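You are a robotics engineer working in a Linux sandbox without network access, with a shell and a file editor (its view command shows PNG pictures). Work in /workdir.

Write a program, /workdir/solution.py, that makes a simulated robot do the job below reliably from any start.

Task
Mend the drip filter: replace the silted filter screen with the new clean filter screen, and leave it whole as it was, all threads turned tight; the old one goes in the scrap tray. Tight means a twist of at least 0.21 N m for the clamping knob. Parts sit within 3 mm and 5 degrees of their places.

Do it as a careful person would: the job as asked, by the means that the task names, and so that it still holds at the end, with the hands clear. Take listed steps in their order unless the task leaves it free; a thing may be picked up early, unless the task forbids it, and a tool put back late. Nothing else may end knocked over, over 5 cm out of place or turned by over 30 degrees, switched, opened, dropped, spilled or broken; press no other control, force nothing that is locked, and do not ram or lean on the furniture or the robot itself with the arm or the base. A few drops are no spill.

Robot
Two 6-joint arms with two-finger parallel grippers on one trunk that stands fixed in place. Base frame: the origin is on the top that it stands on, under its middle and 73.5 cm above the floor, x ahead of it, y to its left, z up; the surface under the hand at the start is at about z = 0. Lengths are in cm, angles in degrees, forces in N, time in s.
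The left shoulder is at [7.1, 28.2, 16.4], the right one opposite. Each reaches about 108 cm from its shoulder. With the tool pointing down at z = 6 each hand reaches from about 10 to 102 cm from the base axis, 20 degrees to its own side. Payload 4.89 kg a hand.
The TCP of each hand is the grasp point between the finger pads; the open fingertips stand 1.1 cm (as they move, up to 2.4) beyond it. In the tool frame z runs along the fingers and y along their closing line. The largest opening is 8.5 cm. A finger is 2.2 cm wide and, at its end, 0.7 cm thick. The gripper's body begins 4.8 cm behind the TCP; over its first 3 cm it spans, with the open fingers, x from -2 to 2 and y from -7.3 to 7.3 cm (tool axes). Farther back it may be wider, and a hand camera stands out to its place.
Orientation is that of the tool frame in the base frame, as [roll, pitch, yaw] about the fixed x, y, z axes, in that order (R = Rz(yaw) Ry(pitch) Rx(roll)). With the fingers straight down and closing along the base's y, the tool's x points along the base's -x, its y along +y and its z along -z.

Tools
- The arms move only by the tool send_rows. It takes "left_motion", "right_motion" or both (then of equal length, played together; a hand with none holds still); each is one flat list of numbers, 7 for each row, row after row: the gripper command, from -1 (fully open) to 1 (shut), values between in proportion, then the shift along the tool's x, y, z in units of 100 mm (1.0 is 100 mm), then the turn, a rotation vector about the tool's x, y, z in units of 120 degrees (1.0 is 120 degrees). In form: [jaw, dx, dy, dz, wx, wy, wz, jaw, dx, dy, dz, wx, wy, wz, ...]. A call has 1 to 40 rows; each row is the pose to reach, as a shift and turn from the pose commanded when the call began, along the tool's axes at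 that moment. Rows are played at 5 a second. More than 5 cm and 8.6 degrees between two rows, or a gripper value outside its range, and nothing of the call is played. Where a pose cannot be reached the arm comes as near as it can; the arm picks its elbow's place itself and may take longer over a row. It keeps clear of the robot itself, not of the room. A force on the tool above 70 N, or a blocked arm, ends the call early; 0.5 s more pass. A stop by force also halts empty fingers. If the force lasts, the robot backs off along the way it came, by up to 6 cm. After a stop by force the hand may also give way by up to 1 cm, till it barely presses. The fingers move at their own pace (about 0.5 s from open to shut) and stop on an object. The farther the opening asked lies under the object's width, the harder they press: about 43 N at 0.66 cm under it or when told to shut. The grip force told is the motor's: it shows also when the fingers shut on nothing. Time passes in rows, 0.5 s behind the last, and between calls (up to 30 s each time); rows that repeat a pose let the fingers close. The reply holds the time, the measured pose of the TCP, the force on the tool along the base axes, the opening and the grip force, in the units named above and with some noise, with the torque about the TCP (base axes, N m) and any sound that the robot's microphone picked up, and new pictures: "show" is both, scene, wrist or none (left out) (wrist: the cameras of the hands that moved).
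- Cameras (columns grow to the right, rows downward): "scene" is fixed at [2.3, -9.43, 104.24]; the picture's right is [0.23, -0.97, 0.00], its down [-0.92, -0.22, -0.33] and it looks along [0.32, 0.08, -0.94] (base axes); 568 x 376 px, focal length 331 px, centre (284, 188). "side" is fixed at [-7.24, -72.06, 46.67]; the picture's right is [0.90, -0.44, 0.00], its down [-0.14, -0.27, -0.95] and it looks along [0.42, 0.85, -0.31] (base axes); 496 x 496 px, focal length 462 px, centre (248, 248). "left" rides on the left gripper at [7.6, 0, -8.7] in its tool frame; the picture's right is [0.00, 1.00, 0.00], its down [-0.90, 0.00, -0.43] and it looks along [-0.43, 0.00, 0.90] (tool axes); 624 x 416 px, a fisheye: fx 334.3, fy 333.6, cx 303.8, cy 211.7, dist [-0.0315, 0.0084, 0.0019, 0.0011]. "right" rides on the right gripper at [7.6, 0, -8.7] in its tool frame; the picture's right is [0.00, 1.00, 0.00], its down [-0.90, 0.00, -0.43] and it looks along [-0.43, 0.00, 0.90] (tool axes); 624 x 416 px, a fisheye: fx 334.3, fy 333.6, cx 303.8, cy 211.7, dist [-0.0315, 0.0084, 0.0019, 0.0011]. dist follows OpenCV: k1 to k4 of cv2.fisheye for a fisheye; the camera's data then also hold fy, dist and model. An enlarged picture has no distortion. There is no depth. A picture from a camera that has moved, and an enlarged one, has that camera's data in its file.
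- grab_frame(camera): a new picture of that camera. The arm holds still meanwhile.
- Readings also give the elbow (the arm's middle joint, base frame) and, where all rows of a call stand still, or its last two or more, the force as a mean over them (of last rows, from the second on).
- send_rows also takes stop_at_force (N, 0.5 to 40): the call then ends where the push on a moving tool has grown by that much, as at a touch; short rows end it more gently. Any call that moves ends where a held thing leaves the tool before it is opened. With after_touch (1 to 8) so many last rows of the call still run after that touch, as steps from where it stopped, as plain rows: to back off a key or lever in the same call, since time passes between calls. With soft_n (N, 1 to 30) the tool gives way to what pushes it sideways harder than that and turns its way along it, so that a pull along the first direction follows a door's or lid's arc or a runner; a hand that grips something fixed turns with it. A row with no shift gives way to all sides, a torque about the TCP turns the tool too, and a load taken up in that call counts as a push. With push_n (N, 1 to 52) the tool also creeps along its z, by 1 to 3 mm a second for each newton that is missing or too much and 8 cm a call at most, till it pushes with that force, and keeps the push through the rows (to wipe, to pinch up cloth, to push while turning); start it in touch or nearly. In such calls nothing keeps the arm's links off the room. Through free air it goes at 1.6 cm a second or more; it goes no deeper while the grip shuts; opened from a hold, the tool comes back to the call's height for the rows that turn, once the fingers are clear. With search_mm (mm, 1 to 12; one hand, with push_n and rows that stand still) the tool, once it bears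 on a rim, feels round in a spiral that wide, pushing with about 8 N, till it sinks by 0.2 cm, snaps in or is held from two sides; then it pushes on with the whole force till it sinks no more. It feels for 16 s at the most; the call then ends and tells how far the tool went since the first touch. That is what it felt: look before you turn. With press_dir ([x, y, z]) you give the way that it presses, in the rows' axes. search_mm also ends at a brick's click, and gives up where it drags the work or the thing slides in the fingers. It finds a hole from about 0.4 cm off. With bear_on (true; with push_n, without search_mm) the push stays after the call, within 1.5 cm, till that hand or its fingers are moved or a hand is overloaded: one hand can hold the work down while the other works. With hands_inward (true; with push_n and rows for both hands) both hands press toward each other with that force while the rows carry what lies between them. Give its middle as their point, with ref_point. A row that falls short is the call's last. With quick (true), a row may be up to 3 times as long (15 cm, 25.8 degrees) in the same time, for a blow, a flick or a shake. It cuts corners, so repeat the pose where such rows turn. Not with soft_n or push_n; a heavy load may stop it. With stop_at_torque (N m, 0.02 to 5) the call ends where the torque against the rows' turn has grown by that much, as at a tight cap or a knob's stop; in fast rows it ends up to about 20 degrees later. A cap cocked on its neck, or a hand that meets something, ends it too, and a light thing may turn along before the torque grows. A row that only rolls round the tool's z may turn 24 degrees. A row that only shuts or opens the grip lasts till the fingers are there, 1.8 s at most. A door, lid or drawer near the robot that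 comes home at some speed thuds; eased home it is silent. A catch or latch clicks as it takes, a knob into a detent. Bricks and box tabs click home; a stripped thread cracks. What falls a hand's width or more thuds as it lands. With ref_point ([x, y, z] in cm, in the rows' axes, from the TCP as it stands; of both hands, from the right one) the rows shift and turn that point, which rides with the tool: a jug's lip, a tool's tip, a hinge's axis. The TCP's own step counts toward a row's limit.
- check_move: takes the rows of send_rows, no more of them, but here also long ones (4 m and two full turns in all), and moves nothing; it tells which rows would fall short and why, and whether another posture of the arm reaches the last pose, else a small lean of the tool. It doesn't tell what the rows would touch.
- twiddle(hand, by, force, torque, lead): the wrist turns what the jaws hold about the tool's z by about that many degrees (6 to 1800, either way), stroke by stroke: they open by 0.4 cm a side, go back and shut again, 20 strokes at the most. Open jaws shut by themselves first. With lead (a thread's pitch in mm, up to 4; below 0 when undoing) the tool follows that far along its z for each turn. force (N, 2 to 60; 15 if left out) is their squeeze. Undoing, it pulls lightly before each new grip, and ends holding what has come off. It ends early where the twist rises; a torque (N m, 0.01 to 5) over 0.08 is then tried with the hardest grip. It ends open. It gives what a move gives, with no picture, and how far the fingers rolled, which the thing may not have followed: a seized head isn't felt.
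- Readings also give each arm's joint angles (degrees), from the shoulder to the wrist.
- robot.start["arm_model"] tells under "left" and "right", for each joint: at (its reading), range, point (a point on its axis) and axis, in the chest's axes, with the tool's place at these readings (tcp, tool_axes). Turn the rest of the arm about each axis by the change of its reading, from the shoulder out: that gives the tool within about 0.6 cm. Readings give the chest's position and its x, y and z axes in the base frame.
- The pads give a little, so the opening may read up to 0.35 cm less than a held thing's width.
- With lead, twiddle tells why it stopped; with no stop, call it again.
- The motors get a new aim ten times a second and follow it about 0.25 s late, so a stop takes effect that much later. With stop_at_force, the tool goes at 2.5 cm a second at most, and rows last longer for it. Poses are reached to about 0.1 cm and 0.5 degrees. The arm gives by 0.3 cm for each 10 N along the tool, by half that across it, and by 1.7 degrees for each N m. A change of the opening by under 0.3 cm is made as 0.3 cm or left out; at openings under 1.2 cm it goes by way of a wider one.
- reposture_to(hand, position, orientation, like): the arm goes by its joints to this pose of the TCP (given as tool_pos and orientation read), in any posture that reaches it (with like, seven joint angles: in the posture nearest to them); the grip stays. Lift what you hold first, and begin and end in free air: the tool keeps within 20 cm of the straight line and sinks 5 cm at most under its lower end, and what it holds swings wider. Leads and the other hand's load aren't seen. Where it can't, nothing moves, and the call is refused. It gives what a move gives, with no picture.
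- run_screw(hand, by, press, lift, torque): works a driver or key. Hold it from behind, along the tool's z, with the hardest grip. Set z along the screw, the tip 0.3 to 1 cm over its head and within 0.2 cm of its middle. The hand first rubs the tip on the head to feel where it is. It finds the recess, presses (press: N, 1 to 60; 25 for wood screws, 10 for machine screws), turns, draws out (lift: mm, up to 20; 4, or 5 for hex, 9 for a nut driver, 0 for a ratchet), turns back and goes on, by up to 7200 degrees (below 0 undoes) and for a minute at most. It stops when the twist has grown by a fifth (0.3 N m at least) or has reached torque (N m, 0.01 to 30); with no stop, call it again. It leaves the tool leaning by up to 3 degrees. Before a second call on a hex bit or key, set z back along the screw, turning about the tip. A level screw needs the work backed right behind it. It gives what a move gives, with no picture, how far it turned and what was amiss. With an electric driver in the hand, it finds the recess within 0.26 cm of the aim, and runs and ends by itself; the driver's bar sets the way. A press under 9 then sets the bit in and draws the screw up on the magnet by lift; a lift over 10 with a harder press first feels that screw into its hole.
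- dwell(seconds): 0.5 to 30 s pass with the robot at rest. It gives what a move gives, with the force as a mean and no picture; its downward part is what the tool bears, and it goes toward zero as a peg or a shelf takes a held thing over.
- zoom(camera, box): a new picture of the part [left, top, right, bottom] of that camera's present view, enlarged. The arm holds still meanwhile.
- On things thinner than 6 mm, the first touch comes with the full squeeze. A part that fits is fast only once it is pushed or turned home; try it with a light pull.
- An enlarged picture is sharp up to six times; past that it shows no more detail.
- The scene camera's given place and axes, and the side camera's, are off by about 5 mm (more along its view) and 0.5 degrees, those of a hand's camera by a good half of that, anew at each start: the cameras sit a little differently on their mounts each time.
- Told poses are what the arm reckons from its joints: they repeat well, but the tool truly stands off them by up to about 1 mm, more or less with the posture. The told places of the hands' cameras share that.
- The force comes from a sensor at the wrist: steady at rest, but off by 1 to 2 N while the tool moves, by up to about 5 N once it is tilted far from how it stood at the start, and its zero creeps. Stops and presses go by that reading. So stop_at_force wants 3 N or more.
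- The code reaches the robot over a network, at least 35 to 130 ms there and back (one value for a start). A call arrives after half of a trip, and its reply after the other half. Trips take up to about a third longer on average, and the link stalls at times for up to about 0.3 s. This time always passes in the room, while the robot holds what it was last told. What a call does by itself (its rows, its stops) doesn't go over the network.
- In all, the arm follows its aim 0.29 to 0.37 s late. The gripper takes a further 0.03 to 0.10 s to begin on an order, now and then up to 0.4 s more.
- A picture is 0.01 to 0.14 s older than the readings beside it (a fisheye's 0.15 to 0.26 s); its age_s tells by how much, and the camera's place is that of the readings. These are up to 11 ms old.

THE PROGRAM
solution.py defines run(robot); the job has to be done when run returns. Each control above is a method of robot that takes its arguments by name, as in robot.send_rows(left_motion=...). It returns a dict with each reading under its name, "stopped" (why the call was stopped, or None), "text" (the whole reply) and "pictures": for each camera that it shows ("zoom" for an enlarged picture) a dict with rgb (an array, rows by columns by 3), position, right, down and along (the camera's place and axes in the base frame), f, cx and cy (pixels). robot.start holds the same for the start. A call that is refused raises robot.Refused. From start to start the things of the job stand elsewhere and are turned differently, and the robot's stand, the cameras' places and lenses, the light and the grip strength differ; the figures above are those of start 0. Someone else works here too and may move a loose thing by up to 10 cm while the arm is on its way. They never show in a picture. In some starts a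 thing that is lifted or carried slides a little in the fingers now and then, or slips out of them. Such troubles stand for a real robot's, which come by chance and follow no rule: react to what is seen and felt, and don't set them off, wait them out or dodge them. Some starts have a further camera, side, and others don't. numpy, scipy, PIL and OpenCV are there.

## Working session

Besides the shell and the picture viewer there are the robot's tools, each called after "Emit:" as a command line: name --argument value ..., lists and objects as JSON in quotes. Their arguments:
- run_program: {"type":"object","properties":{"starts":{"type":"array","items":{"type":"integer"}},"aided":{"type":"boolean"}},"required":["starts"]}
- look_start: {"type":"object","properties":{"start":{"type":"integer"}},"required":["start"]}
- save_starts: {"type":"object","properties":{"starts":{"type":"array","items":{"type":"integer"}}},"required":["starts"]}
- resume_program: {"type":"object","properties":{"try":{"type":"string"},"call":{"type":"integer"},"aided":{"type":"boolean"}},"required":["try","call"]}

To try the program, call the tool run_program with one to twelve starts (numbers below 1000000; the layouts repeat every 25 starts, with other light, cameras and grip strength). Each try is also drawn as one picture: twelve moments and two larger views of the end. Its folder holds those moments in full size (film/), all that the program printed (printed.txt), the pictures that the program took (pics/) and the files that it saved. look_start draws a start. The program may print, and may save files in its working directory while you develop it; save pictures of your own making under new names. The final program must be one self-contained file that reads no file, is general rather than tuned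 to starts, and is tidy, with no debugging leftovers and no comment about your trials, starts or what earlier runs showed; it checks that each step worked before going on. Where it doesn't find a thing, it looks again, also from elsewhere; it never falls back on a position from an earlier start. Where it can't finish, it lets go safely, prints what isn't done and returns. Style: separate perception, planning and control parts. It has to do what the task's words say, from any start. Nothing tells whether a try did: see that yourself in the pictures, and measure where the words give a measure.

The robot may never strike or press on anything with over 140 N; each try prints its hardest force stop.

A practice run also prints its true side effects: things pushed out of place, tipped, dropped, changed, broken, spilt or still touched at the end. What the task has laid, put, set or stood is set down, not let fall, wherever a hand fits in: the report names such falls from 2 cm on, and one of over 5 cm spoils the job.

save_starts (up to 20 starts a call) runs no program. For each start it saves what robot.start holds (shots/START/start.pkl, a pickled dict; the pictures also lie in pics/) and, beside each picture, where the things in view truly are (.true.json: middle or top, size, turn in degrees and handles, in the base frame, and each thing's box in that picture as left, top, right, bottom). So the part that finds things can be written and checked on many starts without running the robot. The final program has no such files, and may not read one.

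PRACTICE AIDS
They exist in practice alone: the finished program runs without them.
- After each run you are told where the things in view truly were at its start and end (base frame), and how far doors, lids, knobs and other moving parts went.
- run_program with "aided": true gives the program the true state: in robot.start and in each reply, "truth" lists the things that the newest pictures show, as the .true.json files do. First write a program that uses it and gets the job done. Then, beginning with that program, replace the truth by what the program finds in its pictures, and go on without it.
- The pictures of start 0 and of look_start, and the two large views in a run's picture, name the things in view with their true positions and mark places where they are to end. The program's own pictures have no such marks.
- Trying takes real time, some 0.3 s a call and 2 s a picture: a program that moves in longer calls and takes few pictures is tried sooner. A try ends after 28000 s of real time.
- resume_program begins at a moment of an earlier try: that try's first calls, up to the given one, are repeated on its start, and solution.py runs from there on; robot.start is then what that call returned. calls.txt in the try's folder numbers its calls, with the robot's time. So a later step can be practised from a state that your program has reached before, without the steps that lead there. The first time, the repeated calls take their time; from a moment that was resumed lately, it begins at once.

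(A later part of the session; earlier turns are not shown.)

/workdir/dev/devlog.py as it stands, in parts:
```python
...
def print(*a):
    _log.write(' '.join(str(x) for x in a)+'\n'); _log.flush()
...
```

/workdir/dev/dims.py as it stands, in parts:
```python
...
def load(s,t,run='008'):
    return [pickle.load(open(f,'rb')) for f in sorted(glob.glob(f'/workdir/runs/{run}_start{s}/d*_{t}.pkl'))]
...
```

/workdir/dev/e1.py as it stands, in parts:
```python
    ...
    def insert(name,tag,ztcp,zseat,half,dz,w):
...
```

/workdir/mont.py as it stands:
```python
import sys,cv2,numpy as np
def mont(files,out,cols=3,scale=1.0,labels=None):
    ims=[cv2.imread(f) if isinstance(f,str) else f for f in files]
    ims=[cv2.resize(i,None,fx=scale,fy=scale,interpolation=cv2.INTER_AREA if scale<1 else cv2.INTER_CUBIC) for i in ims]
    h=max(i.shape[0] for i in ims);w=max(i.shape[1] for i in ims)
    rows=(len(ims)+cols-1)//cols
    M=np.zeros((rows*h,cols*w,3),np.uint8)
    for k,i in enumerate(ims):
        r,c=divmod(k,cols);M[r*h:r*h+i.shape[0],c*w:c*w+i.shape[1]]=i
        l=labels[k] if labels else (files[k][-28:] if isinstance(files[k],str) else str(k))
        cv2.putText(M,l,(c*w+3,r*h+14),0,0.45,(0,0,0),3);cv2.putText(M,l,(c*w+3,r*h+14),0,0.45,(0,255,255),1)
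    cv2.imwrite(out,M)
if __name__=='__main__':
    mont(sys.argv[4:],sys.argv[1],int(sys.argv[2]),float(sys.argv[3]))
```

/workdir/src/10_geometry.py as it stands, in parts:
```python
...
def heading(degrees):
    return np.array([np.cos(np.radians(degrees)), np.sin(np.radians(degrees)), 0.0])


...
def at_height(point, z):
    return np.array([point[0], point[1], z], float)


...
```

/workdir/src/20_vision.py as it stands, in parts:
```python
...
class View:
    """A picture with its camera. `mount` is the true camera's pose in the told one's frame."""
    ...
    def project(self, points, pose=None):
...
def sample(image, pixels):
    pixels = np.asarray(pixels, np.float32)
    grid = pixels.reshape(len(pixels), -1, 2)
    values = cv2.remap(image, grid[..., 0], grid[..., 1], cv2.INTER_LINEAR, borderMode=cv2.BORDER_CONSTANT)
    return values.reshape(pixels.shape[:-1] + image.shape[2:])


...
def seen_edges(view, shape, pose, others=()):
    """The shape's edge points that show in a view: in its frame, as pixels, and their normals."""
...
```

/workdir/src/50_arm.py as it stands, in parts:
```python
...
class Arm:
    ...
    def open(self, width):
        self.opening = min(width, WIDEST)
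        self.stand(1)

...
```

Emit:
run_program --starts '[5,9,11,14,15,17,18,22,23,4,13,21]' --aided true

```text
start 5: the program ran to its end; ended at 27 s after 22 calls; force stops 0; side effects: none; picture: runs/009_start5/film.png
truly, at the start (base frame, cm): filter head middle [34.2, 12.0, 9.4], turned -64.0 degrees; clean filter screen middle [18.9, -15.8, 4.9], turned -33.0 degrees; filter housing middle [34.2, 12.0, 11.6], turned -64.0 degrees; clamping knob middle [34.2, 12.0, 17.5], turned -64.0 degrees; filter scrap top [42.2, -22.3, 1.3], turned -89.0 degrees; drip filter leaflet middle [64.9, -7.7, 13.3], turned -90.0 degrees; scrap tray middle [42.2, -22.3, 2.2], turned -89.0 degrees
truly, at the end (base frame, cm): filter head middle [34.2, 12.0, 9.4], turned -64.0 degrees; clean filter screen middle [18.9, -15.8, 4.9], turned -33.0 degrees; filter housing middle [34.2, 12.0, 11.6], turned -64.0 degrees; clamping knob middle [34.2, 12.0, 17.5], turned -64.0 degrees; filter scrap top [42.2, -22.3, 1.3], turned -89.0 degrees; scrap tray middle [42.2, -22.3, 2.2], turned -89.0 degrees; filter parts board middle [34.6, 8.5, 0.5], turned -89.0 degrees

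start 9: the program ran to its end; ended at 27 s after 22 calls; force stops 0; side effects: none; picture: runs/009_start9/film.png
truly, at the start (base frame, cm): filter head middle [35.6, 2.1, 9.4], turned -140.0 degrees; clean filter screen middle [21.1, -16.3, 4.9], turned 127.0 degrees; filter housing middle [35.6, 2.1, 11.6], turned -140.0 degrees; clamping knob middle [35.6, 2.1, 17.5], turned -140.0 degrees; filter scrap top [36.4, -18.1, 1.3], turned -159.0 degrees; drip filter leaflet middle [64.3, -11.8, 13.3], turned -90.0 degrees; scrap tray middle [36.4, -18.1, 2.2], turned -159.0 degrees; filter parts board middle [34.4, 5.5, 0.5], turned -88.0 degrees
truly, at the end (base frame, cm): filter head middle [35.6, 2.1, 9.4], turned -140.0 degrees; clean filter screen middle [21.1, -16.3, 4.9], turned 127.0 degrees; filter housing middle [35.6, 2.1, 11.6], turned -140.0 degrees; clamping knob middle [35.6, 2.1, 17.5], turned -140.0 degrees; filter scrap top [36.4, -18.1, 1.3], turned -159.0 degrees; scrap tray middle [36.4, -18.1, 2.2], turned -159.0 degrees; filter parts board middle [34.4, 5.5, 0.5], turned -88.0 degrees; drip filter leaflet middle [64.3, -11.8, 13.3], turned -90.0 degrees

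start 11: the program ran to its end; ended at 28 s after 23 calls; force stops 0; side effects: none; picture: runs/009_start11/film.png
truly, at the start (base frame, cm): filter head middle [32.8, 14.3, 9.4], turned -102.0 degrees; clean filter screen middle [24.4, -22.4, 4.9], turned -159.0 degrees; filter housing middle [32.8, 14.3, 11.6], turned -102.0 degrees; clamping knob middle [32.8, 14.3, 17.5], turned -102.0 degrees; filter scrap top [29.4, -7.5, 1.3], turned 180.0 degrees; drip filter leaflet middle [64.3, -6.8, 13.3], turned -90.0 degrees; scrap tray middle [29.4, -7.5, 2.2], turned 180.0 degrees; filter parts board middle [36.3, 5.8, 0.5], turned -90.0 degrees
truly, at the end (base frame, cm): filter head middle [32.8, 14.3, 9.4], turned -102.0 degrees; clean filter screen middle [24.4, -22.4, 4.9], turned -159.0 degrees; filter housing middle [32.8, 14.3, 11.6], turned -102.0 degrees; clamping knob middle [32.8, 14.3, 17.5], turned -102.0 degrees; filter scrap top [29.4, -7.5, 1.3], turned 180.0 degrees; scrap tray middle [29.4, -7.5, 2.2], turned 180.0 degrees; filter parts board middle [36.3, 5.8, 0.5], turned -90.0 degrees; drip filter leaflet middle [64.3, -6.8, 13.3], turned -90.0 degrees

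start 14: the program ran to its end; ended at 27 s after 22 calls; force stops 0; side effects: none; picture: runs/009_start14/film.png
truly, at the start (base frame, cm): filter head middle [32.7, 17.8, 9.4], turned -128.0 degrees; clean filter screen middle [29.6, -10.5, 4.9], turned -13.0 degrees; filter housing middle [32.7, 17.8, 11.6], turned -128.0 degrees; clamping knob middle [32.7, 17.8, 17.5], turned -128.0 degrees; filter scrap top [18.9, -5.7, 1.3], turned -9.0 degrees; drip filter leaflet middle [61.5, 3.0, 13.3], turned -91.0 degrees; filter parts board middle [31.6, 14.4, 0.5], turned -90.0 degrees; scrap tray middle [18.9, -5.7, 2.2], turned -9.0 degrees
truly, at the end (base frame, cm): filter head middle [32.7, 17.8, 9.4], turned -128.0 degrees; clean filter screen middle [29.6, -10.5, 4.9], turned -13.0 degrees; filter housing middle [32.7, 17.8, 11.6], turned -128.0 degrees; clamping knob middle [32.7, 17.8, 17.5], turned -128.0 degrees; filter scrap top [18.9, -5.7, 1.3], turned -9.0 degrees; scrap tray middle [18.9, -5.7, 2.2], turned -9.0 degrees; filter parts board middle [31.6, 14.4, 0.5], turned -90.0 degrees; drip filter leaflet middle [61.5, 3.0, 13.3], turned -91.0 degrees

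start 15: the program ran to its end; ended at 28 s after 22 calls; force stops 0; side effects: none; picture: runs/009_start15/film.png
truly, at the start (base frame, cm): filter head middle [30.9, 22.2, 9.4], turned -97.0 degrees; clean filter screen middle [25.2, -8.7, 4.9], turned -47.0 degrees; filter housing middle [30.9, 22.2, 11.6], turned -97.0 degrees; clamping knob middle [30.9, 22.2, 17.5], turned -97.0 degrees; filter scrap top [37.5, -6.2, 1.3], turned 97.0 degrees; drip filter leaflet middle [63.7, -4.9, 13.3], turned -89.0 degrees; scrap tray middle [37.5, -6.2, 2.2], turned 97.0 degrees; basil seed tin lid middle [66.0, 59.2, 1.8], turned 95.0 degrees
truly, at the end (base frame, cm): filter head middle [30.9, 22.2, 9.4], turned -97.0 degrees; clean filter screen middle [25.2, -8.7, 4.9], turned -47.0 degrees; filter housing middle [30.9, 22.2, 11.6], turned -97.0 degrees; clamping knob middle [30.9, 22.2, 17.5], turned -97.0 degrees; filter scrap top [37.5, -6.2, 1.3], turned 97.0 degrees; scrap tray middle [37.5, -6.2, 2.2], turned 97.0 degrees; filter parts board middle [34.0, 14.1, 0.5], turned -89.0 degrees; drip filter leaflet middle [63.7, -4.9, 13.3], turned -89.0 degrees

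start 17: the program ran to its end; ended at 29 s after 22 calls; force stops 0; side effects: none; picture: runs/009_start17/film.png
truly, at the start (base frame, cm): filter head middle [24.8, 21.8, 9.4], turned -108.0 degrees; clean filter screen middle [15.2, -2.2, 4.9], turned 124.0 degrees; filter housing middle [24.8, 21.8, 11.6], turned -108.0 degrees; clamping knob middle [24.8, 21.8, 17.5], turned -108.0 degrees; filter scrap top [36.8, -18.5, 1.3], turned -91.0 degrees; filter parts board middle [30.3, 12.6, 0.5], turned -91.0 degrees; drip filter leaflet middle [59.3, -11.8, 13.3], turned -90.0 degrees; scrap tray middle [36.8, -18.5, 2.2], turned -91.0 degrees; basil seed tin lid middle [61.0, 54.2, 1.8], turned 95.0 degrees; basil seed tin middle [61.0, 54.2, 1.0], turned 95.0 degrees
truly, at the end (base frame, cm): filter head middle [24.8, 21.8, 9.4], turned -108.0 degrees; clean filter screen middle [15.2, -2.2, 4.9], turned 124.0 degrees; filter housing middle [24.8, 21.8, 11.6], turned -108.0 degrees; clamping knob middle [24.8, 21.8, 17.5], turned -108.0 degrees; filter scrap top [36.8, -18.5, 1.3], turned -91.0 degrees; filter parts board middle [30.3, 12.6, 0.5], turned -91.0 degrees; scrap tray middle [36.8, -18.5, 2.2], turned -91.0 degrees; drip filter leaflet middle [59.3, -11.8, 13.3], turned -90.0 degrees

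start 18: the program ran to its end; ended at 24 s after 22 calls; force stops 0; side effects: none; picture: runs/009_start18/film.png
truly, at the start (base frame, cm): filter head middle [36.8, 5.6, 9.4], turned -99.0 degrees; clean filter screen middle [24.1, -18.3, 4.9], turned 93.0 degrees; filter housing middle [36.8, 5.6, 11.6], turned -99.0 degrees; clamping knob middle [36.8, 5.6, 17.5], turned -99.0 degrees; filter scrap top [40.8, -24.5, 1.3], turned -92.0 degrees; scrap tray middle [40.8, -24.5, 2.2], turned -92.0 degrees; drip filter leaflet middle [64.3, -6.8, 13.3], turned -90.0 degrees
truly, at the end (base frame, cm): filter head middle [36.8, 5.6, 9.4], turned -99.0 degrees; clean filter screen middle [24.1, -18.3, 4.9], turned 93.0 degrees; filter housing middle [36.8, 5.6, 11.6], turned -99.0 degrees; clamping knob middle [36.8, 5.6, 17.5], turned -99.0 degrees; filter scrap top [40.8, -24.5, 1.3], turned -92.0 degrees; scrap tray middle [40.8, -24.5, 2.2], turned -92.0 degrees; filter parts board middle [34.9, 6.8, 0.5], turned -92.0 degrees; drip filter leaflet middle [64.3, -6.8, 13.3], turned -90.0 degrees

start 22: the program ran to its end; ended at 27 s after 24 calls; force stops 0; side effects: none; picture: runs/009_start22/film.png
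truly, at the start (base frame, cm): filter head middle [38.0, 3.9, 9.4], turned -90.0 degrees; clean filter screen middle [27.4, 5.6, 4.9], turned 15.0 degrees; filter housing middle [38.0, 3.9, 11.6], turned -90.0 degrees; clamping knob middle [38.0, 3.9, 17.5], turned -90.0 degrees; filter scrap top [41.6, -16.5, 1.3], turned -89.0 degrees; drip filter leaflet middle [63.9, -1.2, 13.3], turned -91.0 degrees; scrap tray middle [41.6, -16.5, 2.2], turned -89.0 degrees; filter parts board middle [34.2, 14.4, 0.5], turned -89.0 degrees
truly, at the end (base frame, cm): filter head middle [38.0, 3.9, 9.4], turned -90.0 degrees; clean filter screen middle [27.4, 5.6, 4.9], turned 15.0 degrees; filter housing middle [38.0, 3.9, 11.6], turned -90.0 degrees; clamping knob middle [38.0, 3.9, 17.5], turned -90.0 degrees; filter scrap top [41.6, -16.5, 1.3], turned -89.0 degrees; filter parts board middle [34.2, 14.4, 0.5], turned -89.0 degrees; scrap tray middle [41.6, -16.5, 2.2], turned -89.0 degrees; drip filter leaflet middle [63.9, -1.2, 13.3], turned -91.0 degrees

start 23: the program ran to its end; ended at 31 s after 23 calls; force stops 0; side effects: none; picture: runs/009_start23/film.png
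truly, at the start (base frame, cm): filter head middle [36.9, 21.0, 9.4], turned -43.0 degrees; clean filter screen middle [28.1, 3.4, 4.9], turned -58.0 degrees; filter housing middle [36.9, 21.0, 11.6], turned -43.0 degrees; clamping knob middle [36.9, 21.0, 17.5], turned -43.0 degrees; filter scrap top [41.9, -16.1, 1.3], turned -89.0 degrees; basil seed tin lid middle [66.0, 59.2, 1.8], turned 95.0 degrees; basil seed tin middle [66.0, 59.2, 1.0], turned 95.0 degrees; drip filter leaflet middle [64.3, -6.8, 13.3], turned -90.0 degrees; filter parts board middle [34.3, 14.8, 0.5], turned -89.0 degrees; scrap tray middle [41.9, -16.1, 2.2], turned -89.0 degrees
truly, at the end (base frame, cm): filter head middle [36.9, 21.0, 9.4], turned -43.0 degrees; clean filter screen middle [28.1, 3.4, 4.9], turned -58.0 degrees; filter housing middle [36.9, 21.0, 11.6], turned -43.0 degrees; clamping knob middle [36.9, 21.0, 17.5], turned -43.0 degrees; filter scrap top [41.9, -16.1, 1.3], turned -89.0 degrees; filter parts board middle [34.3, 14.8, 0.5], turned -89.0 degrees; scrap tray middle [41.9, -16.1, 2.2], turned -89.0 degrees; drip filter leaflet middle [64.3, -6.8, 13.3], turned -90.0 degrees

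start 4: the program ran to its end; ended at 27 s after 22 calls; force stops 0; side effects: none; picture: runs/009_start4/film.png
truly, at the start (base frame, cm): filter head middle [36.3, 17.2, 9.4], turned -104.0 degrees; clean filter screen middle [30.0, -2.9, 4.9], turned 134.0 degrees; filter housing middle [36.3, 17.2, 11.6], turned -104.0 degrees; clamping knob middle [36.3, 17.2, 17.5], turned -104.0 degrees; filter scrap top [18.9, -3.0, 1.3], turned 2.0 degrees; drip filter leaflet middle [63.1, -7.3, 13.3], turned -90.0 degrees; filter parts board middle [32.7, 13.8, 0.5], turned -89.0 degrees
truly, at the end (base frame, cm): filter head middle [36.3, 17.2, 9.4], turned -104.0 degrees; clean filter screen middle [30.0, -2.9, 4.9], turned 134.0 degrees; filter housing middle [36.3, 17.2, 11.6], turned -104.0 degrees; clamping knob middle [36.3, 17.2, 17.5], turned -104.0 degrees; filter scrap top [18.9, -3.0, 1.3], turned 2.0 degrees; scrap tray middle [18.9, -3.0, 2.2], turned 2.0 degrees; filter parts board middle [32.7, 13.8, 0.5], turned -89.0 degrees; drip filter leaflet middle [63.1, -7.3, 13.3], turned -90.0 degrees

start 13: the program ran to its end; ended at 27 s after 22 calls; force stops 0; side effects: none; picture: runs/009_start13/film.png
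truly, at the start (base frame, cm): filter head middle [38.4, 8.5, 9.4], turned -149.0 degrees; clean filter screen middle [21.1, -6.6, 4.9], turned 153.0 degrees; filter housing middle [38.4, 8.5, 11.6], turned -149.0 degrees; clamping knob middle [38.4, 8.5, 17.5], turned -149.0 degrees; filter scrap top [41.9, -27.4, 1.3], turned -91.0 degrees; drip filter leaflet middle [64.6, -9.3, 13.3], turned -89.0 degrees; scrap tray middle [41.9, -27.4, 2.2], turned -91.0 degrees; basil seed tin lid middle [66.0, 54.2, 1.8], turned 95.0 degrees; basil seed tin middle [66.0, 54.2, 1.0], turned 95.0 degrees
truly, at the end (base frame, cm): filter head middle [38.4, 8.5, 9.4], turned -149.0 degrees; clean filter screen middle [21.1, -6.6, 4.9], turned 153.0 degrees; filter housing middle [38.4, 8.5, 11.6], turned -149.0 degrees; clamping knob middle [38.4, 8.5, 17.5], turned -149.0 degrees; filter scrap top [41.9, -27.4, 1.3], turned -91.0 degrees; filter parts board middle [35.5, 3.7, 0.5], turned -91.0 degrees; scrap tray middle [41.9, -27.4, 2.2], turned -91.0 degrees; drip filter leaflet middle [64.6, -9.3, 13.3], turned -89.0 degrees

start 21: the program ran to its end; ended at 28 s after 22 calls; force stops 0; side effects: none; picture: runs/009_start21/film.png
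truly, at the start (base frame, cm): filter head middle [34.6, 20.0, 9.4], turned -53.0 degrees; clean filter screen middle [19.1, 3.5, 4.9], turned 115.0 degrees; filter housing middle [34.6, 20.0, 11.6], turned -53.0 degrees; clamping knob middle [34.6, 20.0, 17.5], turned -53.0 degrees; filter scrap top [40.1, -19.5, 1.3], turned -92.0 degrees; basil seed tin lid middle [66.0, 59.2, 1.8], turned 95.0 degrees; filter parts board middle [34.1, 11.7, 0.5], turned -92.0 degrees; drip filter leaflet middle [64.3, -6.8, 13.3], turned -90.0 degrees; basil seed tin middle [66.0, 59.2, 1.0], turned 95.0 degrees; scrap tray middle [40.1, -19.5, 2.2], turned -92.0 degrees
truly, at the end (base frame, cm): filter head middle [34.6, 20.0, 9.4], turned -53.0 degrees; clean filter screen middle [19.1, 3.5, 4.9], turned 115.0 degrees; filter housing middle [34.6, 20.0, 11.6], turned -53.0 degrees; clamping knob middle [34.6, 20.0, 17.5], turned -53.0 degrees; filter scrap top [40.1, -19.5, 1.3], turned -92.0 degrees; filter parts board middle [34.1, 11.7, 0.5], turned -92.0 degrees; scrap tray middle [40.1, -19.5, 2.2], turned -92.0 degrees
```

```bash
cd /workdir; cut -c1-900 runs/009_start5/log.txt; for s in 9 11 17 18; do grep -E "^(0|-60|60) |over|hand" runs/009_start$s/log.txt | cut -c1-200; done; python3 - <<'E'
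import sys,glob,pickle,cv2
sys.path.insert(0,'/workdir')
from mont import mont
fs=[sorted(glob.glob(f'runs/009_start{s}/d*.pkl'))[k] for s in (5,17,22) for k in (0,1,2)]
mont([cv2.cvtColor(pickle.load(open(f,'rb'))['pic']['rgb'],cv2.COLOR_RGB2BGR) for f in fs],'v/a.png',3,0.95,fs)
E
```

```text
R [ 44.94 -45.01  51.98] [-24.4 -10.9   0.   73.5  62.5  90.1   0.5]
R [ 31.97 -69.98  58.  ] [-67.6  -7.5   0.   60.4  53.   90.1  -2.8]
R [ 19.34 -78.04  61.98] [-90.   -2.7   0.   48.4  45.6  90.2  -0.2]
ik [25.1 15.7  0.  60.5 52.8 79.5 22.9]
L [43.14  5.   40.86] [25.  15.6  0.  60.6 53.  79.5 22.9] [43.17  5.03 40.86]
ik [43.5 22.5  0.  58.2 61.6 72.8 40.5]
L [ 33.12 -11.99  36.9 ] [43.5 22.4  0.  58.3 61.7 72.8 40.6] [ 33.06 -12.    36.9 ]
ik [ -5.2 -15.5   0.   97.2  56.3  92.3  -4.7]
L [33.11 31.99 36.87] [ -5.2 -15.6   0.   97.3  56.4  92.2  -4.7] [33.1  31.95 36.84]
0 {'stopped': None, 'text': 'every row is in reach', 'every row is in reach': ''}
-60 {'stopped': None, 'text': 'every row is in reach', 'every row is in reach': ''}
60 {'stopped': None, 'text': 'every row is in reach', 'every row is in reach': ''}
{'stopped': None, 'text': 'left hand would fall short: row 2, 3 (row 2: the arm would meet the other arm; short by 7.8 cm and 0.0 degrees; no clear posture reaches the last pose from here)', 'left hand would fall short': 'row 2, 3 (row 2: the arm would meet the other arm; short by 7.8 cm and 0.0 degrees; no clear posture reaches the last pose from here)'}
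over screen [ 18.9 -15.8   4.9] [ 18.9  -15.82  13.  ] [ 18.9 -15.8  13. ]
clock: 26.6
left_tool_pos: [18.89, -15.81, 13.0]
left_orientation: [-179.9, -0.1, 179.8]
left_contact_force: [0.2, -0.3, 0.4]
left_mean force: [-0.02, -0.13, 0.49]
left_moment: [0.03, 0.03, 0.02]
left_gripper_width: 5.24
left_finger_force: 0.0
left_joint angles: [64.3, 18.7, 0.0, 101.1, 119.8, 89.8, 64.1]
left_elbow: [11.31, 29.41, 56.7]
right_tool_pos: [19.39, -78.02, 61.98]
right_orientation: [-179.8, -0.1, 90.2]
right_contact_force: [-0.1, 0.2, -0.3]
right_mean force: [-0.04, 0.35, -0.3]
right_moment: [-0.03, 0.0, -0.01]
right_gripper_width: 8.53
right_finger_force: 0.0
right_joint angles: [-89.9, -2.7, 0.0, 48.5, 45.6, 90.2, -0.1]
right_elbow: [6.69, -39.99, 58.91]
chest position: [0.01, 0.01, 16.39]
chest axes: [[1.0, 0.0, 0.0], [0.0, 1.0, 0.0], [0.0, 0.0, 1.0]]
['stopped', 'text', 'clock', 'left_tool_pos', 'left_orientation', 'left_contact_force', 'left_mean force', 'left_moment', 'left_gripper_width', 'left_finger_force', 'left_joint angles', 'left_elbow', 'right_tool_pos', 'right_orientation', 'right_contact_force', 'right_mean force', 'right_moment', 'right_gripper_width', 'right_finger_force', 'right_joint angles', 'right_elbow', 'chest position', 'chest axes', 'truth', 'pictures']
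0 {'stopped': None, 'text': 'every row is in reach', 'every row is in reach': ''}
-60 {'stopped': None, 'text': 'every row is in reach', 'every row is in reach': ''}
60 {'stopped': None, 'text': 'every row is in reach', 'every row is in reach': ''}
{'stopped': None, 'text': 'left hand would fall short: row 2, 3 (row 2: the arm would meet the other arm; short by 7.9 cm and 0.0 degrees; no clear posture reaches the last pose from here)', 'left han
over screen [ 21.1 -16.3   4.9] [ 21.15 -16.31  13.04] [ 21.11 -16.3   13.  ]
0 {'stopped': None, 'text': 'every row is in reach', 'every row is in reach': ''}
-60 {'stopped': None, 'text': 'every row is in reach', 'every row is in reach': ''}
60 {'stopped': None, 'text': 'every row is in reach', 'every row is in reach': ''}
{'stopped': None, 'text': 'left hand would fall short: row 2, 3 (row 2: the arm would meet the other arm; short by 7.9 cm and 0.0 degrees; no clear posture reaches the last pose from here)', 'left han
over screen [ 24.4 -22.4   4.9] [ 24.36 -22.42  13.  ] [ 24.4 -22.4  13. ]
0 {'stopped': None, 'text': 'every row is in reach', 'every row is in reach': ''}
-60 {'stopped': None, 'text': 'every row is in reach', 'every row is in reach': ''}
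60 {'stopped': None, 'text': 'every row is in reach', 'every row is in reach': ''}
{'stopped': None, 'text': 'left hand would fall short: row 2, 3 (row 2: the arm would meet the other arm; short by 7.8 cm and 0.0 degrees; no clear posture reaches the last pose from here)', 'left han
over screen [15.2 -2.2  4.9] [15.18 -2.18 13.01] [15.2 -2.2 13. ]
0 {'stopped': None, 'text': 'every row is in reach', 'every row is in reach': ''}
-60 {'stopped': None, 'text': 'every row is in reach', 'every row is in reach': ''}
60 {'stopped': None, 'text': 'every row is in reach', 'every row is in reach': ''}
{'stopped': None, 'text': 'left hand would fall short: row 2, 3 (row 2: the arm would meet the other arm; short by 7.9 cm and 0.0 degrees; no clear posture reaches the last pose from here)', 'left han
over screen [ 24.1 -18.3   4.9] [ 24.07 -18.31  13.02] [ 24.1 -18.3  13. ]
```

View /workdir/v/a.png

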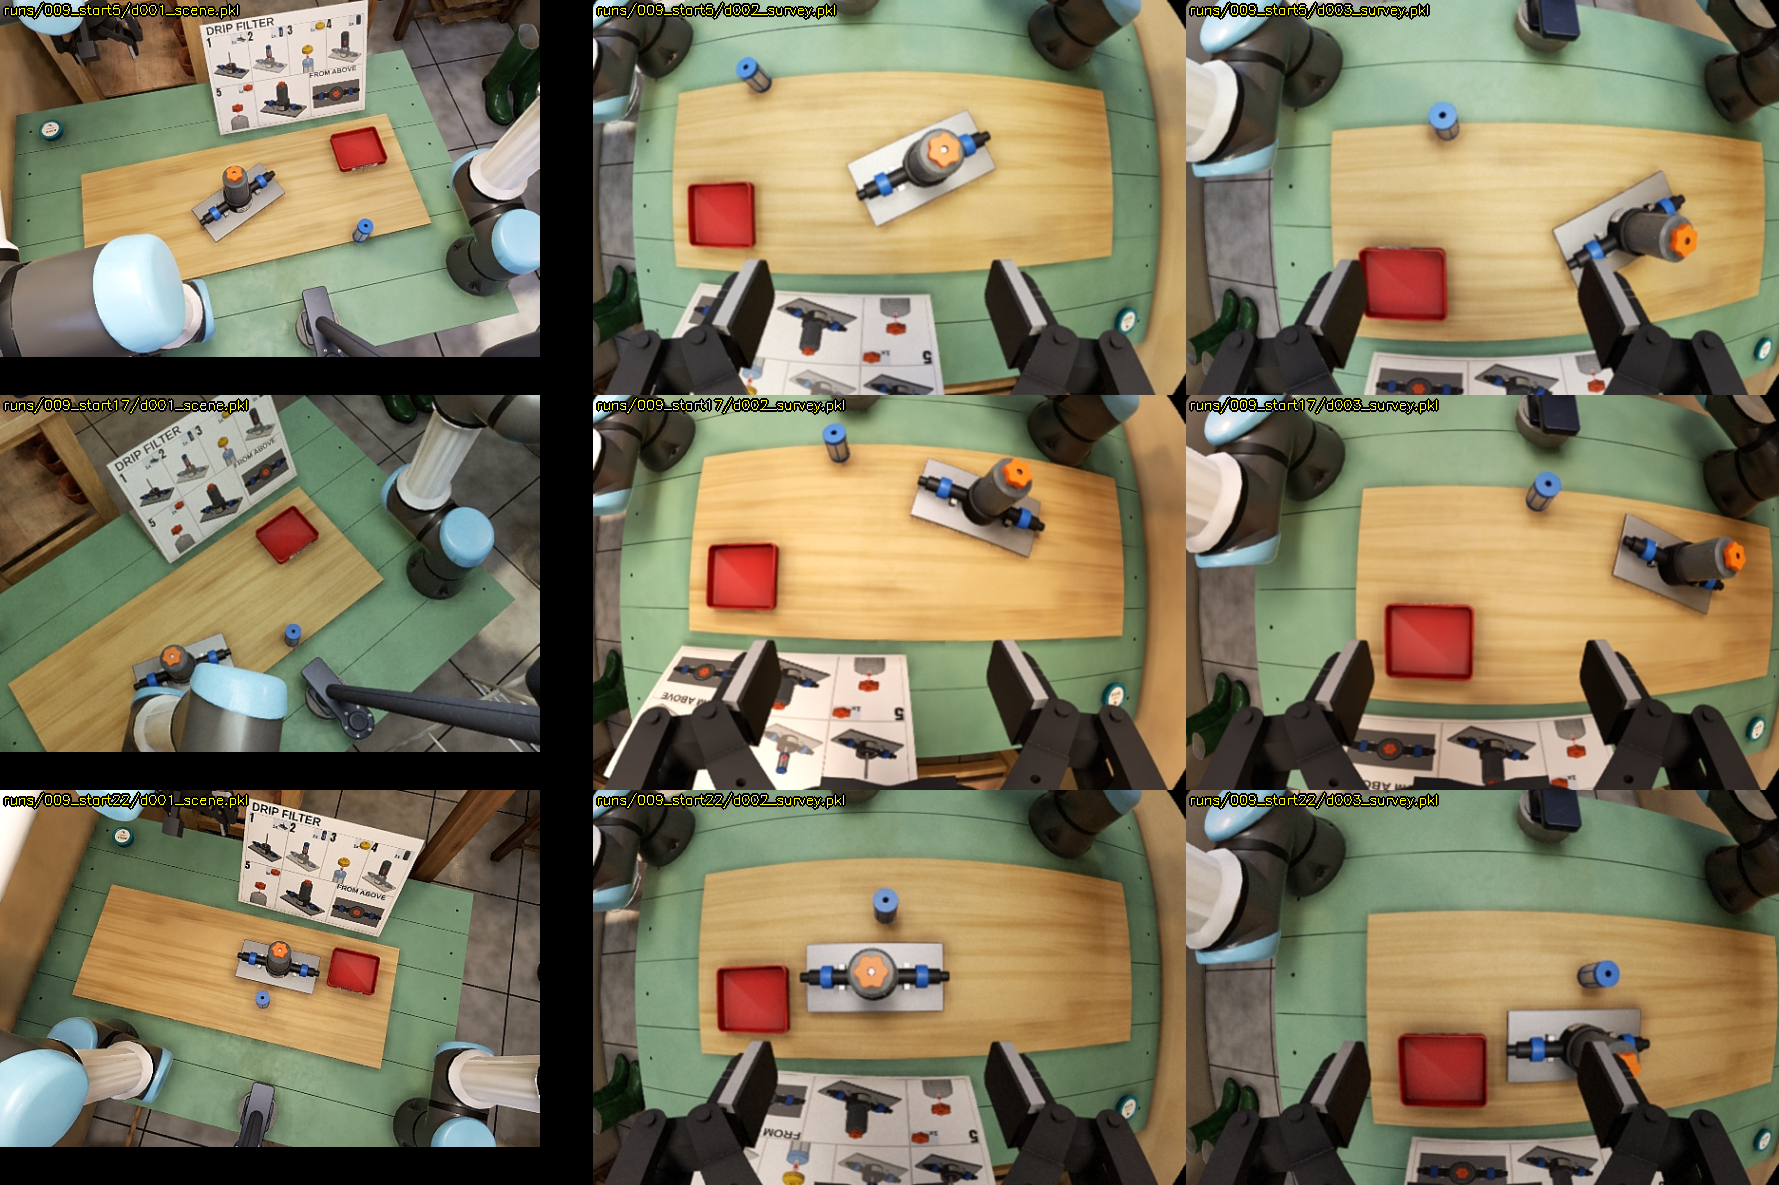

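```bash
cd /workdir; cat > dev/env.py <<'E'
import sys,glob,pickle,os,time
sys.path.insert(0,'/workdir')
from mont import mont
for _f in sorted(glob.glob('/workdir/src/*.py')):
    exec(compile(open(_f).read(),_f,'exec'))
def load(run,s,tag='*'):
    return [dict(pickle.load(open(f,'rb')),file=f) for f in sorted(glob.glob(f'/workdir/runs/{run}_start{s}/d*_{tag}.pkl'))]
def starts(run): return sorted(int(d.split('start')[-1]) for d in glob.glob(f'/workdir/runs/{run}_start*'))
def truth(e,name):
    for t in e.get('truth') or []:
        if t['name']==name: return t
def bgr(rgb): return cv2.cvtColor(np.ascontiguousarray(rgb),cv2.COLOR_RGB2BGR)
def draw(view,items,im=None):
    im=bgr(view.rgb) if im is None else im
    for sh,po in items:
        for u,v in seen_edges(view,sh,po)[1]: cv2.circle(im,(int(u*4),int(v*4)),4,(0,255,0),-1,cv2.LINE_AA,2)
    return im
np.set_printoptions(precision=2,suppress=True,linewidth=170)
E
cat > dev/col.py <<'E'
exec(open('/workdir/dev/env.py').read())
def hsv(rgb): return cv2.cvtColor(np.asarray(rgb,np.float32).reshape(1,-1,3)/255,cv2.COLOR_RGB2HSV)[0]
REF=np.array([205,165,95.])
for cam in ('survey','scene'):
  for s in starts('009'):
    e=load('009',s,cam)[0]; v=View(e['pic'])
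    g=np.array([(x,y,0.9) for x in range(20,46) for y in range(-20,45)],float)
    c=sample(v.smooth,v.project(g)); h=hsv(c); w=np.median(c[(h[:,0]>20)&(h[:,0]<50)&(h[:,1]>0.25)],0)
    out=[]
    H=truth(e,'filter head'); k=np.array(H['centre']); u=heading(H['yaw']); n=heading(H['yaw']+90)
    P=dict(knob=at_height(k,18.3)+[1,0,0],scr=at_height(truth(e,'clean filter screen')['centre'],8.9)+[1,0,0],col=at_height(k,5.8)+7.2*u,tray=np.array(truth(e,'filter scrap')['top']),plate=at_height(k,1.4)+8*u+4*n,table=np.array([10,-15.,0]))
    print(s,w.round(),*[f"{a}{hsv(sample(v.smooth,v.project(p[None]))*REF/w)[0].round(2)}" for a,p in P.items()])
E
python3 dev/col.py | sed -E 's/ +/ /g'
```

```text
4 [236. 186. 107.] knob[32.38 0.77 0.87] scr[210.65 0.32 0.73] col[211.34 0.41 0.72] tray[5.86 0.75 0.86] plate[38.76 0.16 0.87] table[81.24 0.26 0.71]
5 [222. 194. 133.] knob[31.21 0.65 0.92] scr[202.59 0.46 0.64] col[200.97 0.24 0.65] tray[4.42 0.81 0.77] plate[39.86 0.26 0.83] table[72.6 0.27 0.68]
9 [212. 183. 118.] knob[30.34 0.56 0.96] scr[208.95 0.54 0.71] col[208.46 0.4 0.71] tray[4.77 0.78 0.78] plate[38.55 0.18 0.86] table[89.36 0.26 0.7 ]
11 [194. 157. 90.] knob[29.18 0.74 0.99] scr[215.4 0.66 0.73] col[216. 0.45 0.78] tray[6.72 0.69 0.82] plate[40.59 0.08 0.91] table[94.11 0.24 0.66]
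13 [228. 185. 111.] knob[27.15 0.65 0.79] scr[211.39 0.42 0.64] col[213.11 0.36 0.71] tray[4.58 0.82 0.78] plate[36.67 0.16 0.89] table[84.71 0.26 0.68]
14 [173. 144. 92.] knob[28.32 0.8 0.97] scr[209.11 0.56 0.71] col[209.65 0.49 0.71] tray[4.79 0.76 0.82] plate[38.96 0.16 0.91] table[86.63 0.26 0.67]
15 [191. 159. 104.] knob[26.58 0.84 0.96] scr[211.73 0.49 0.61] col[211.93 0.61 0.66] tray[5.13 0.74 0.82] plate[43.92 0.16 0.86] table[93.76 0.26 0.7 ]
17 [237. 192. 119.] knob[31.02 0.87 0.86] scr[210.59 0.49 0.71] col[212.37 0.57 0.67] tray[4.68 0.79 0.78] plate[36.74 0.16 0.81] table[86.52 0.27 0.67]
18 [212. 170. 97.] knob[30.22 0.57 0.96] scr[215.18 0.62 0.77] col[216.43 0.56 0.75] tray[3.97 0.83 0.82] plate[32.75 0.1 0.83] table[90.4 0.25 0.69]
21 [222. 182. 115.] knob[29.71 0.83 0.92] scr[206.6 0.42 0.71] col[209.01 0.39 0.7 ] tray[5.05 0.8 0.77] plate[39.91 0.23 0.75] table[84.35 0.28 0.69]
22 [193. 158. 100.] knob[27.69 0.63 1. ] scr[210.57 0.31 0.77] col[213.2 0.58 0.72] tray[4.26 0.78 0.79] plate[38.09 0.14 0.77] table[92.03 0.25 0.68]
23 [253. 208. 127.] knob[33.62 0.83 0.81] scr[214.97 0.21 0.75] col[212.38 0.42 0.69] tray[5.23 0.79 0.78] plate[36.08 0.28 0.7 ] table[79.67 0.26 0.67]
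4 [190. 150. 87.] knob[24.67 0.74 0.8 ] scr[223.64 0.18 0.64] col[218.07 0.55 0.55] tray[6.09 0.67 0.84] plate[41.42 0.16 0.72] table[98.21 0.24 0.7 ]
5 [215. 180. 119.] knob[29.58 0.76 0.89] scr[63.06 0.06 0.57] col[211.95 0.51 0.52] tray[4.83 0.79 0.79] plate[37.11 0.24 0.64] table[81.04 0.26 0.68]
9 [221. 181. 114.] knob[27.64 0.7 0.9 ] scr[212.02 0.48 0.73] col[213.57 0.54 0.73] tray[4.48 0.77 0.76] plate[48.16 0.14 0.8 ] table[98.28 0.24 0.71]
11 [195. 153. 85.] knob[25.13 0.74 0.94] scr[217.84 0.65 0.76] col[218.49 0.53 0.81] tray[5.65 0.76 0.82] plate[46.59 0.1 0.8 ] table[96.26 0.24 0.69]
13 [200. 159. 94.] knob[25.21 0.44 0.59] scr[355.34 0.05 0.59] col[216.53 0.57 0.57] tray[4.38 0.78 0.79] plate[41.37 0.14 0.75] table[98.62 0.24 0.71]
14 [188. 158. 102.] knob[25.27 0.82 0.95] scr[212.66 0.56 0.65] col[215.07 0.57 0.57] tray[6.82 0.64 0.81] plate[39.49 0.16 0.75] table[93.02 0.24 0.64]
15 [152. 121. 76.] knob[24.23 0.79 0.9 ] scr[213.12 0.5 0.69] col[213.99 0.58 0.65] tray[4.01 0.85 0.78] plate[42.59 0.18 0.73] table[93.13 0.25 0.7 ]
17 [170. 146. 89.] knob[24.78 0.73 0.94] scr[216.44 0.5 0.75] col[216.37 0.56 0.63] tray[4.02 0.78 0.75] plate[47.35 0.11 0.79] table[104.42 0.25 0.67]
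18 [180. 139. 76.] knob[26.02 0.77 0.97] scr[217.11 0.62 0.79] col[218.14 0.5 0.63] tray[4.3 0.79 0.77] plate[40.8 0.11 0.72] table[101.77 0.23 0.71]
21 [193. 161. 107.] knob[25.32 0.86 0.92] scr[213.02 0.48 0.64] col[212.45 0.53 0.65] tray[4.05 0.82 0.74] plate[37.75 0.23 0.54] table[86.21 0.27 0.65]
22 [203. 157. 95.] knob[25.71 0.78 0.99] scr[214.52 0.47 0.8 ] col[217.88 0.43 0.36] tray[4.2 0.77 0.76] plate[48.25 0.12 0.64] table[102.5 0.25 0.67]
23 [201. 170. 105.] knob[27.5 0.53 0.7 ] scr[355.62 0.04 0.43] col[215.25 0.53 0.41] tray[6.62 0.73 0.78] plate[35.91 0.31 0.74] table[83.06 0.28 0.66]
```

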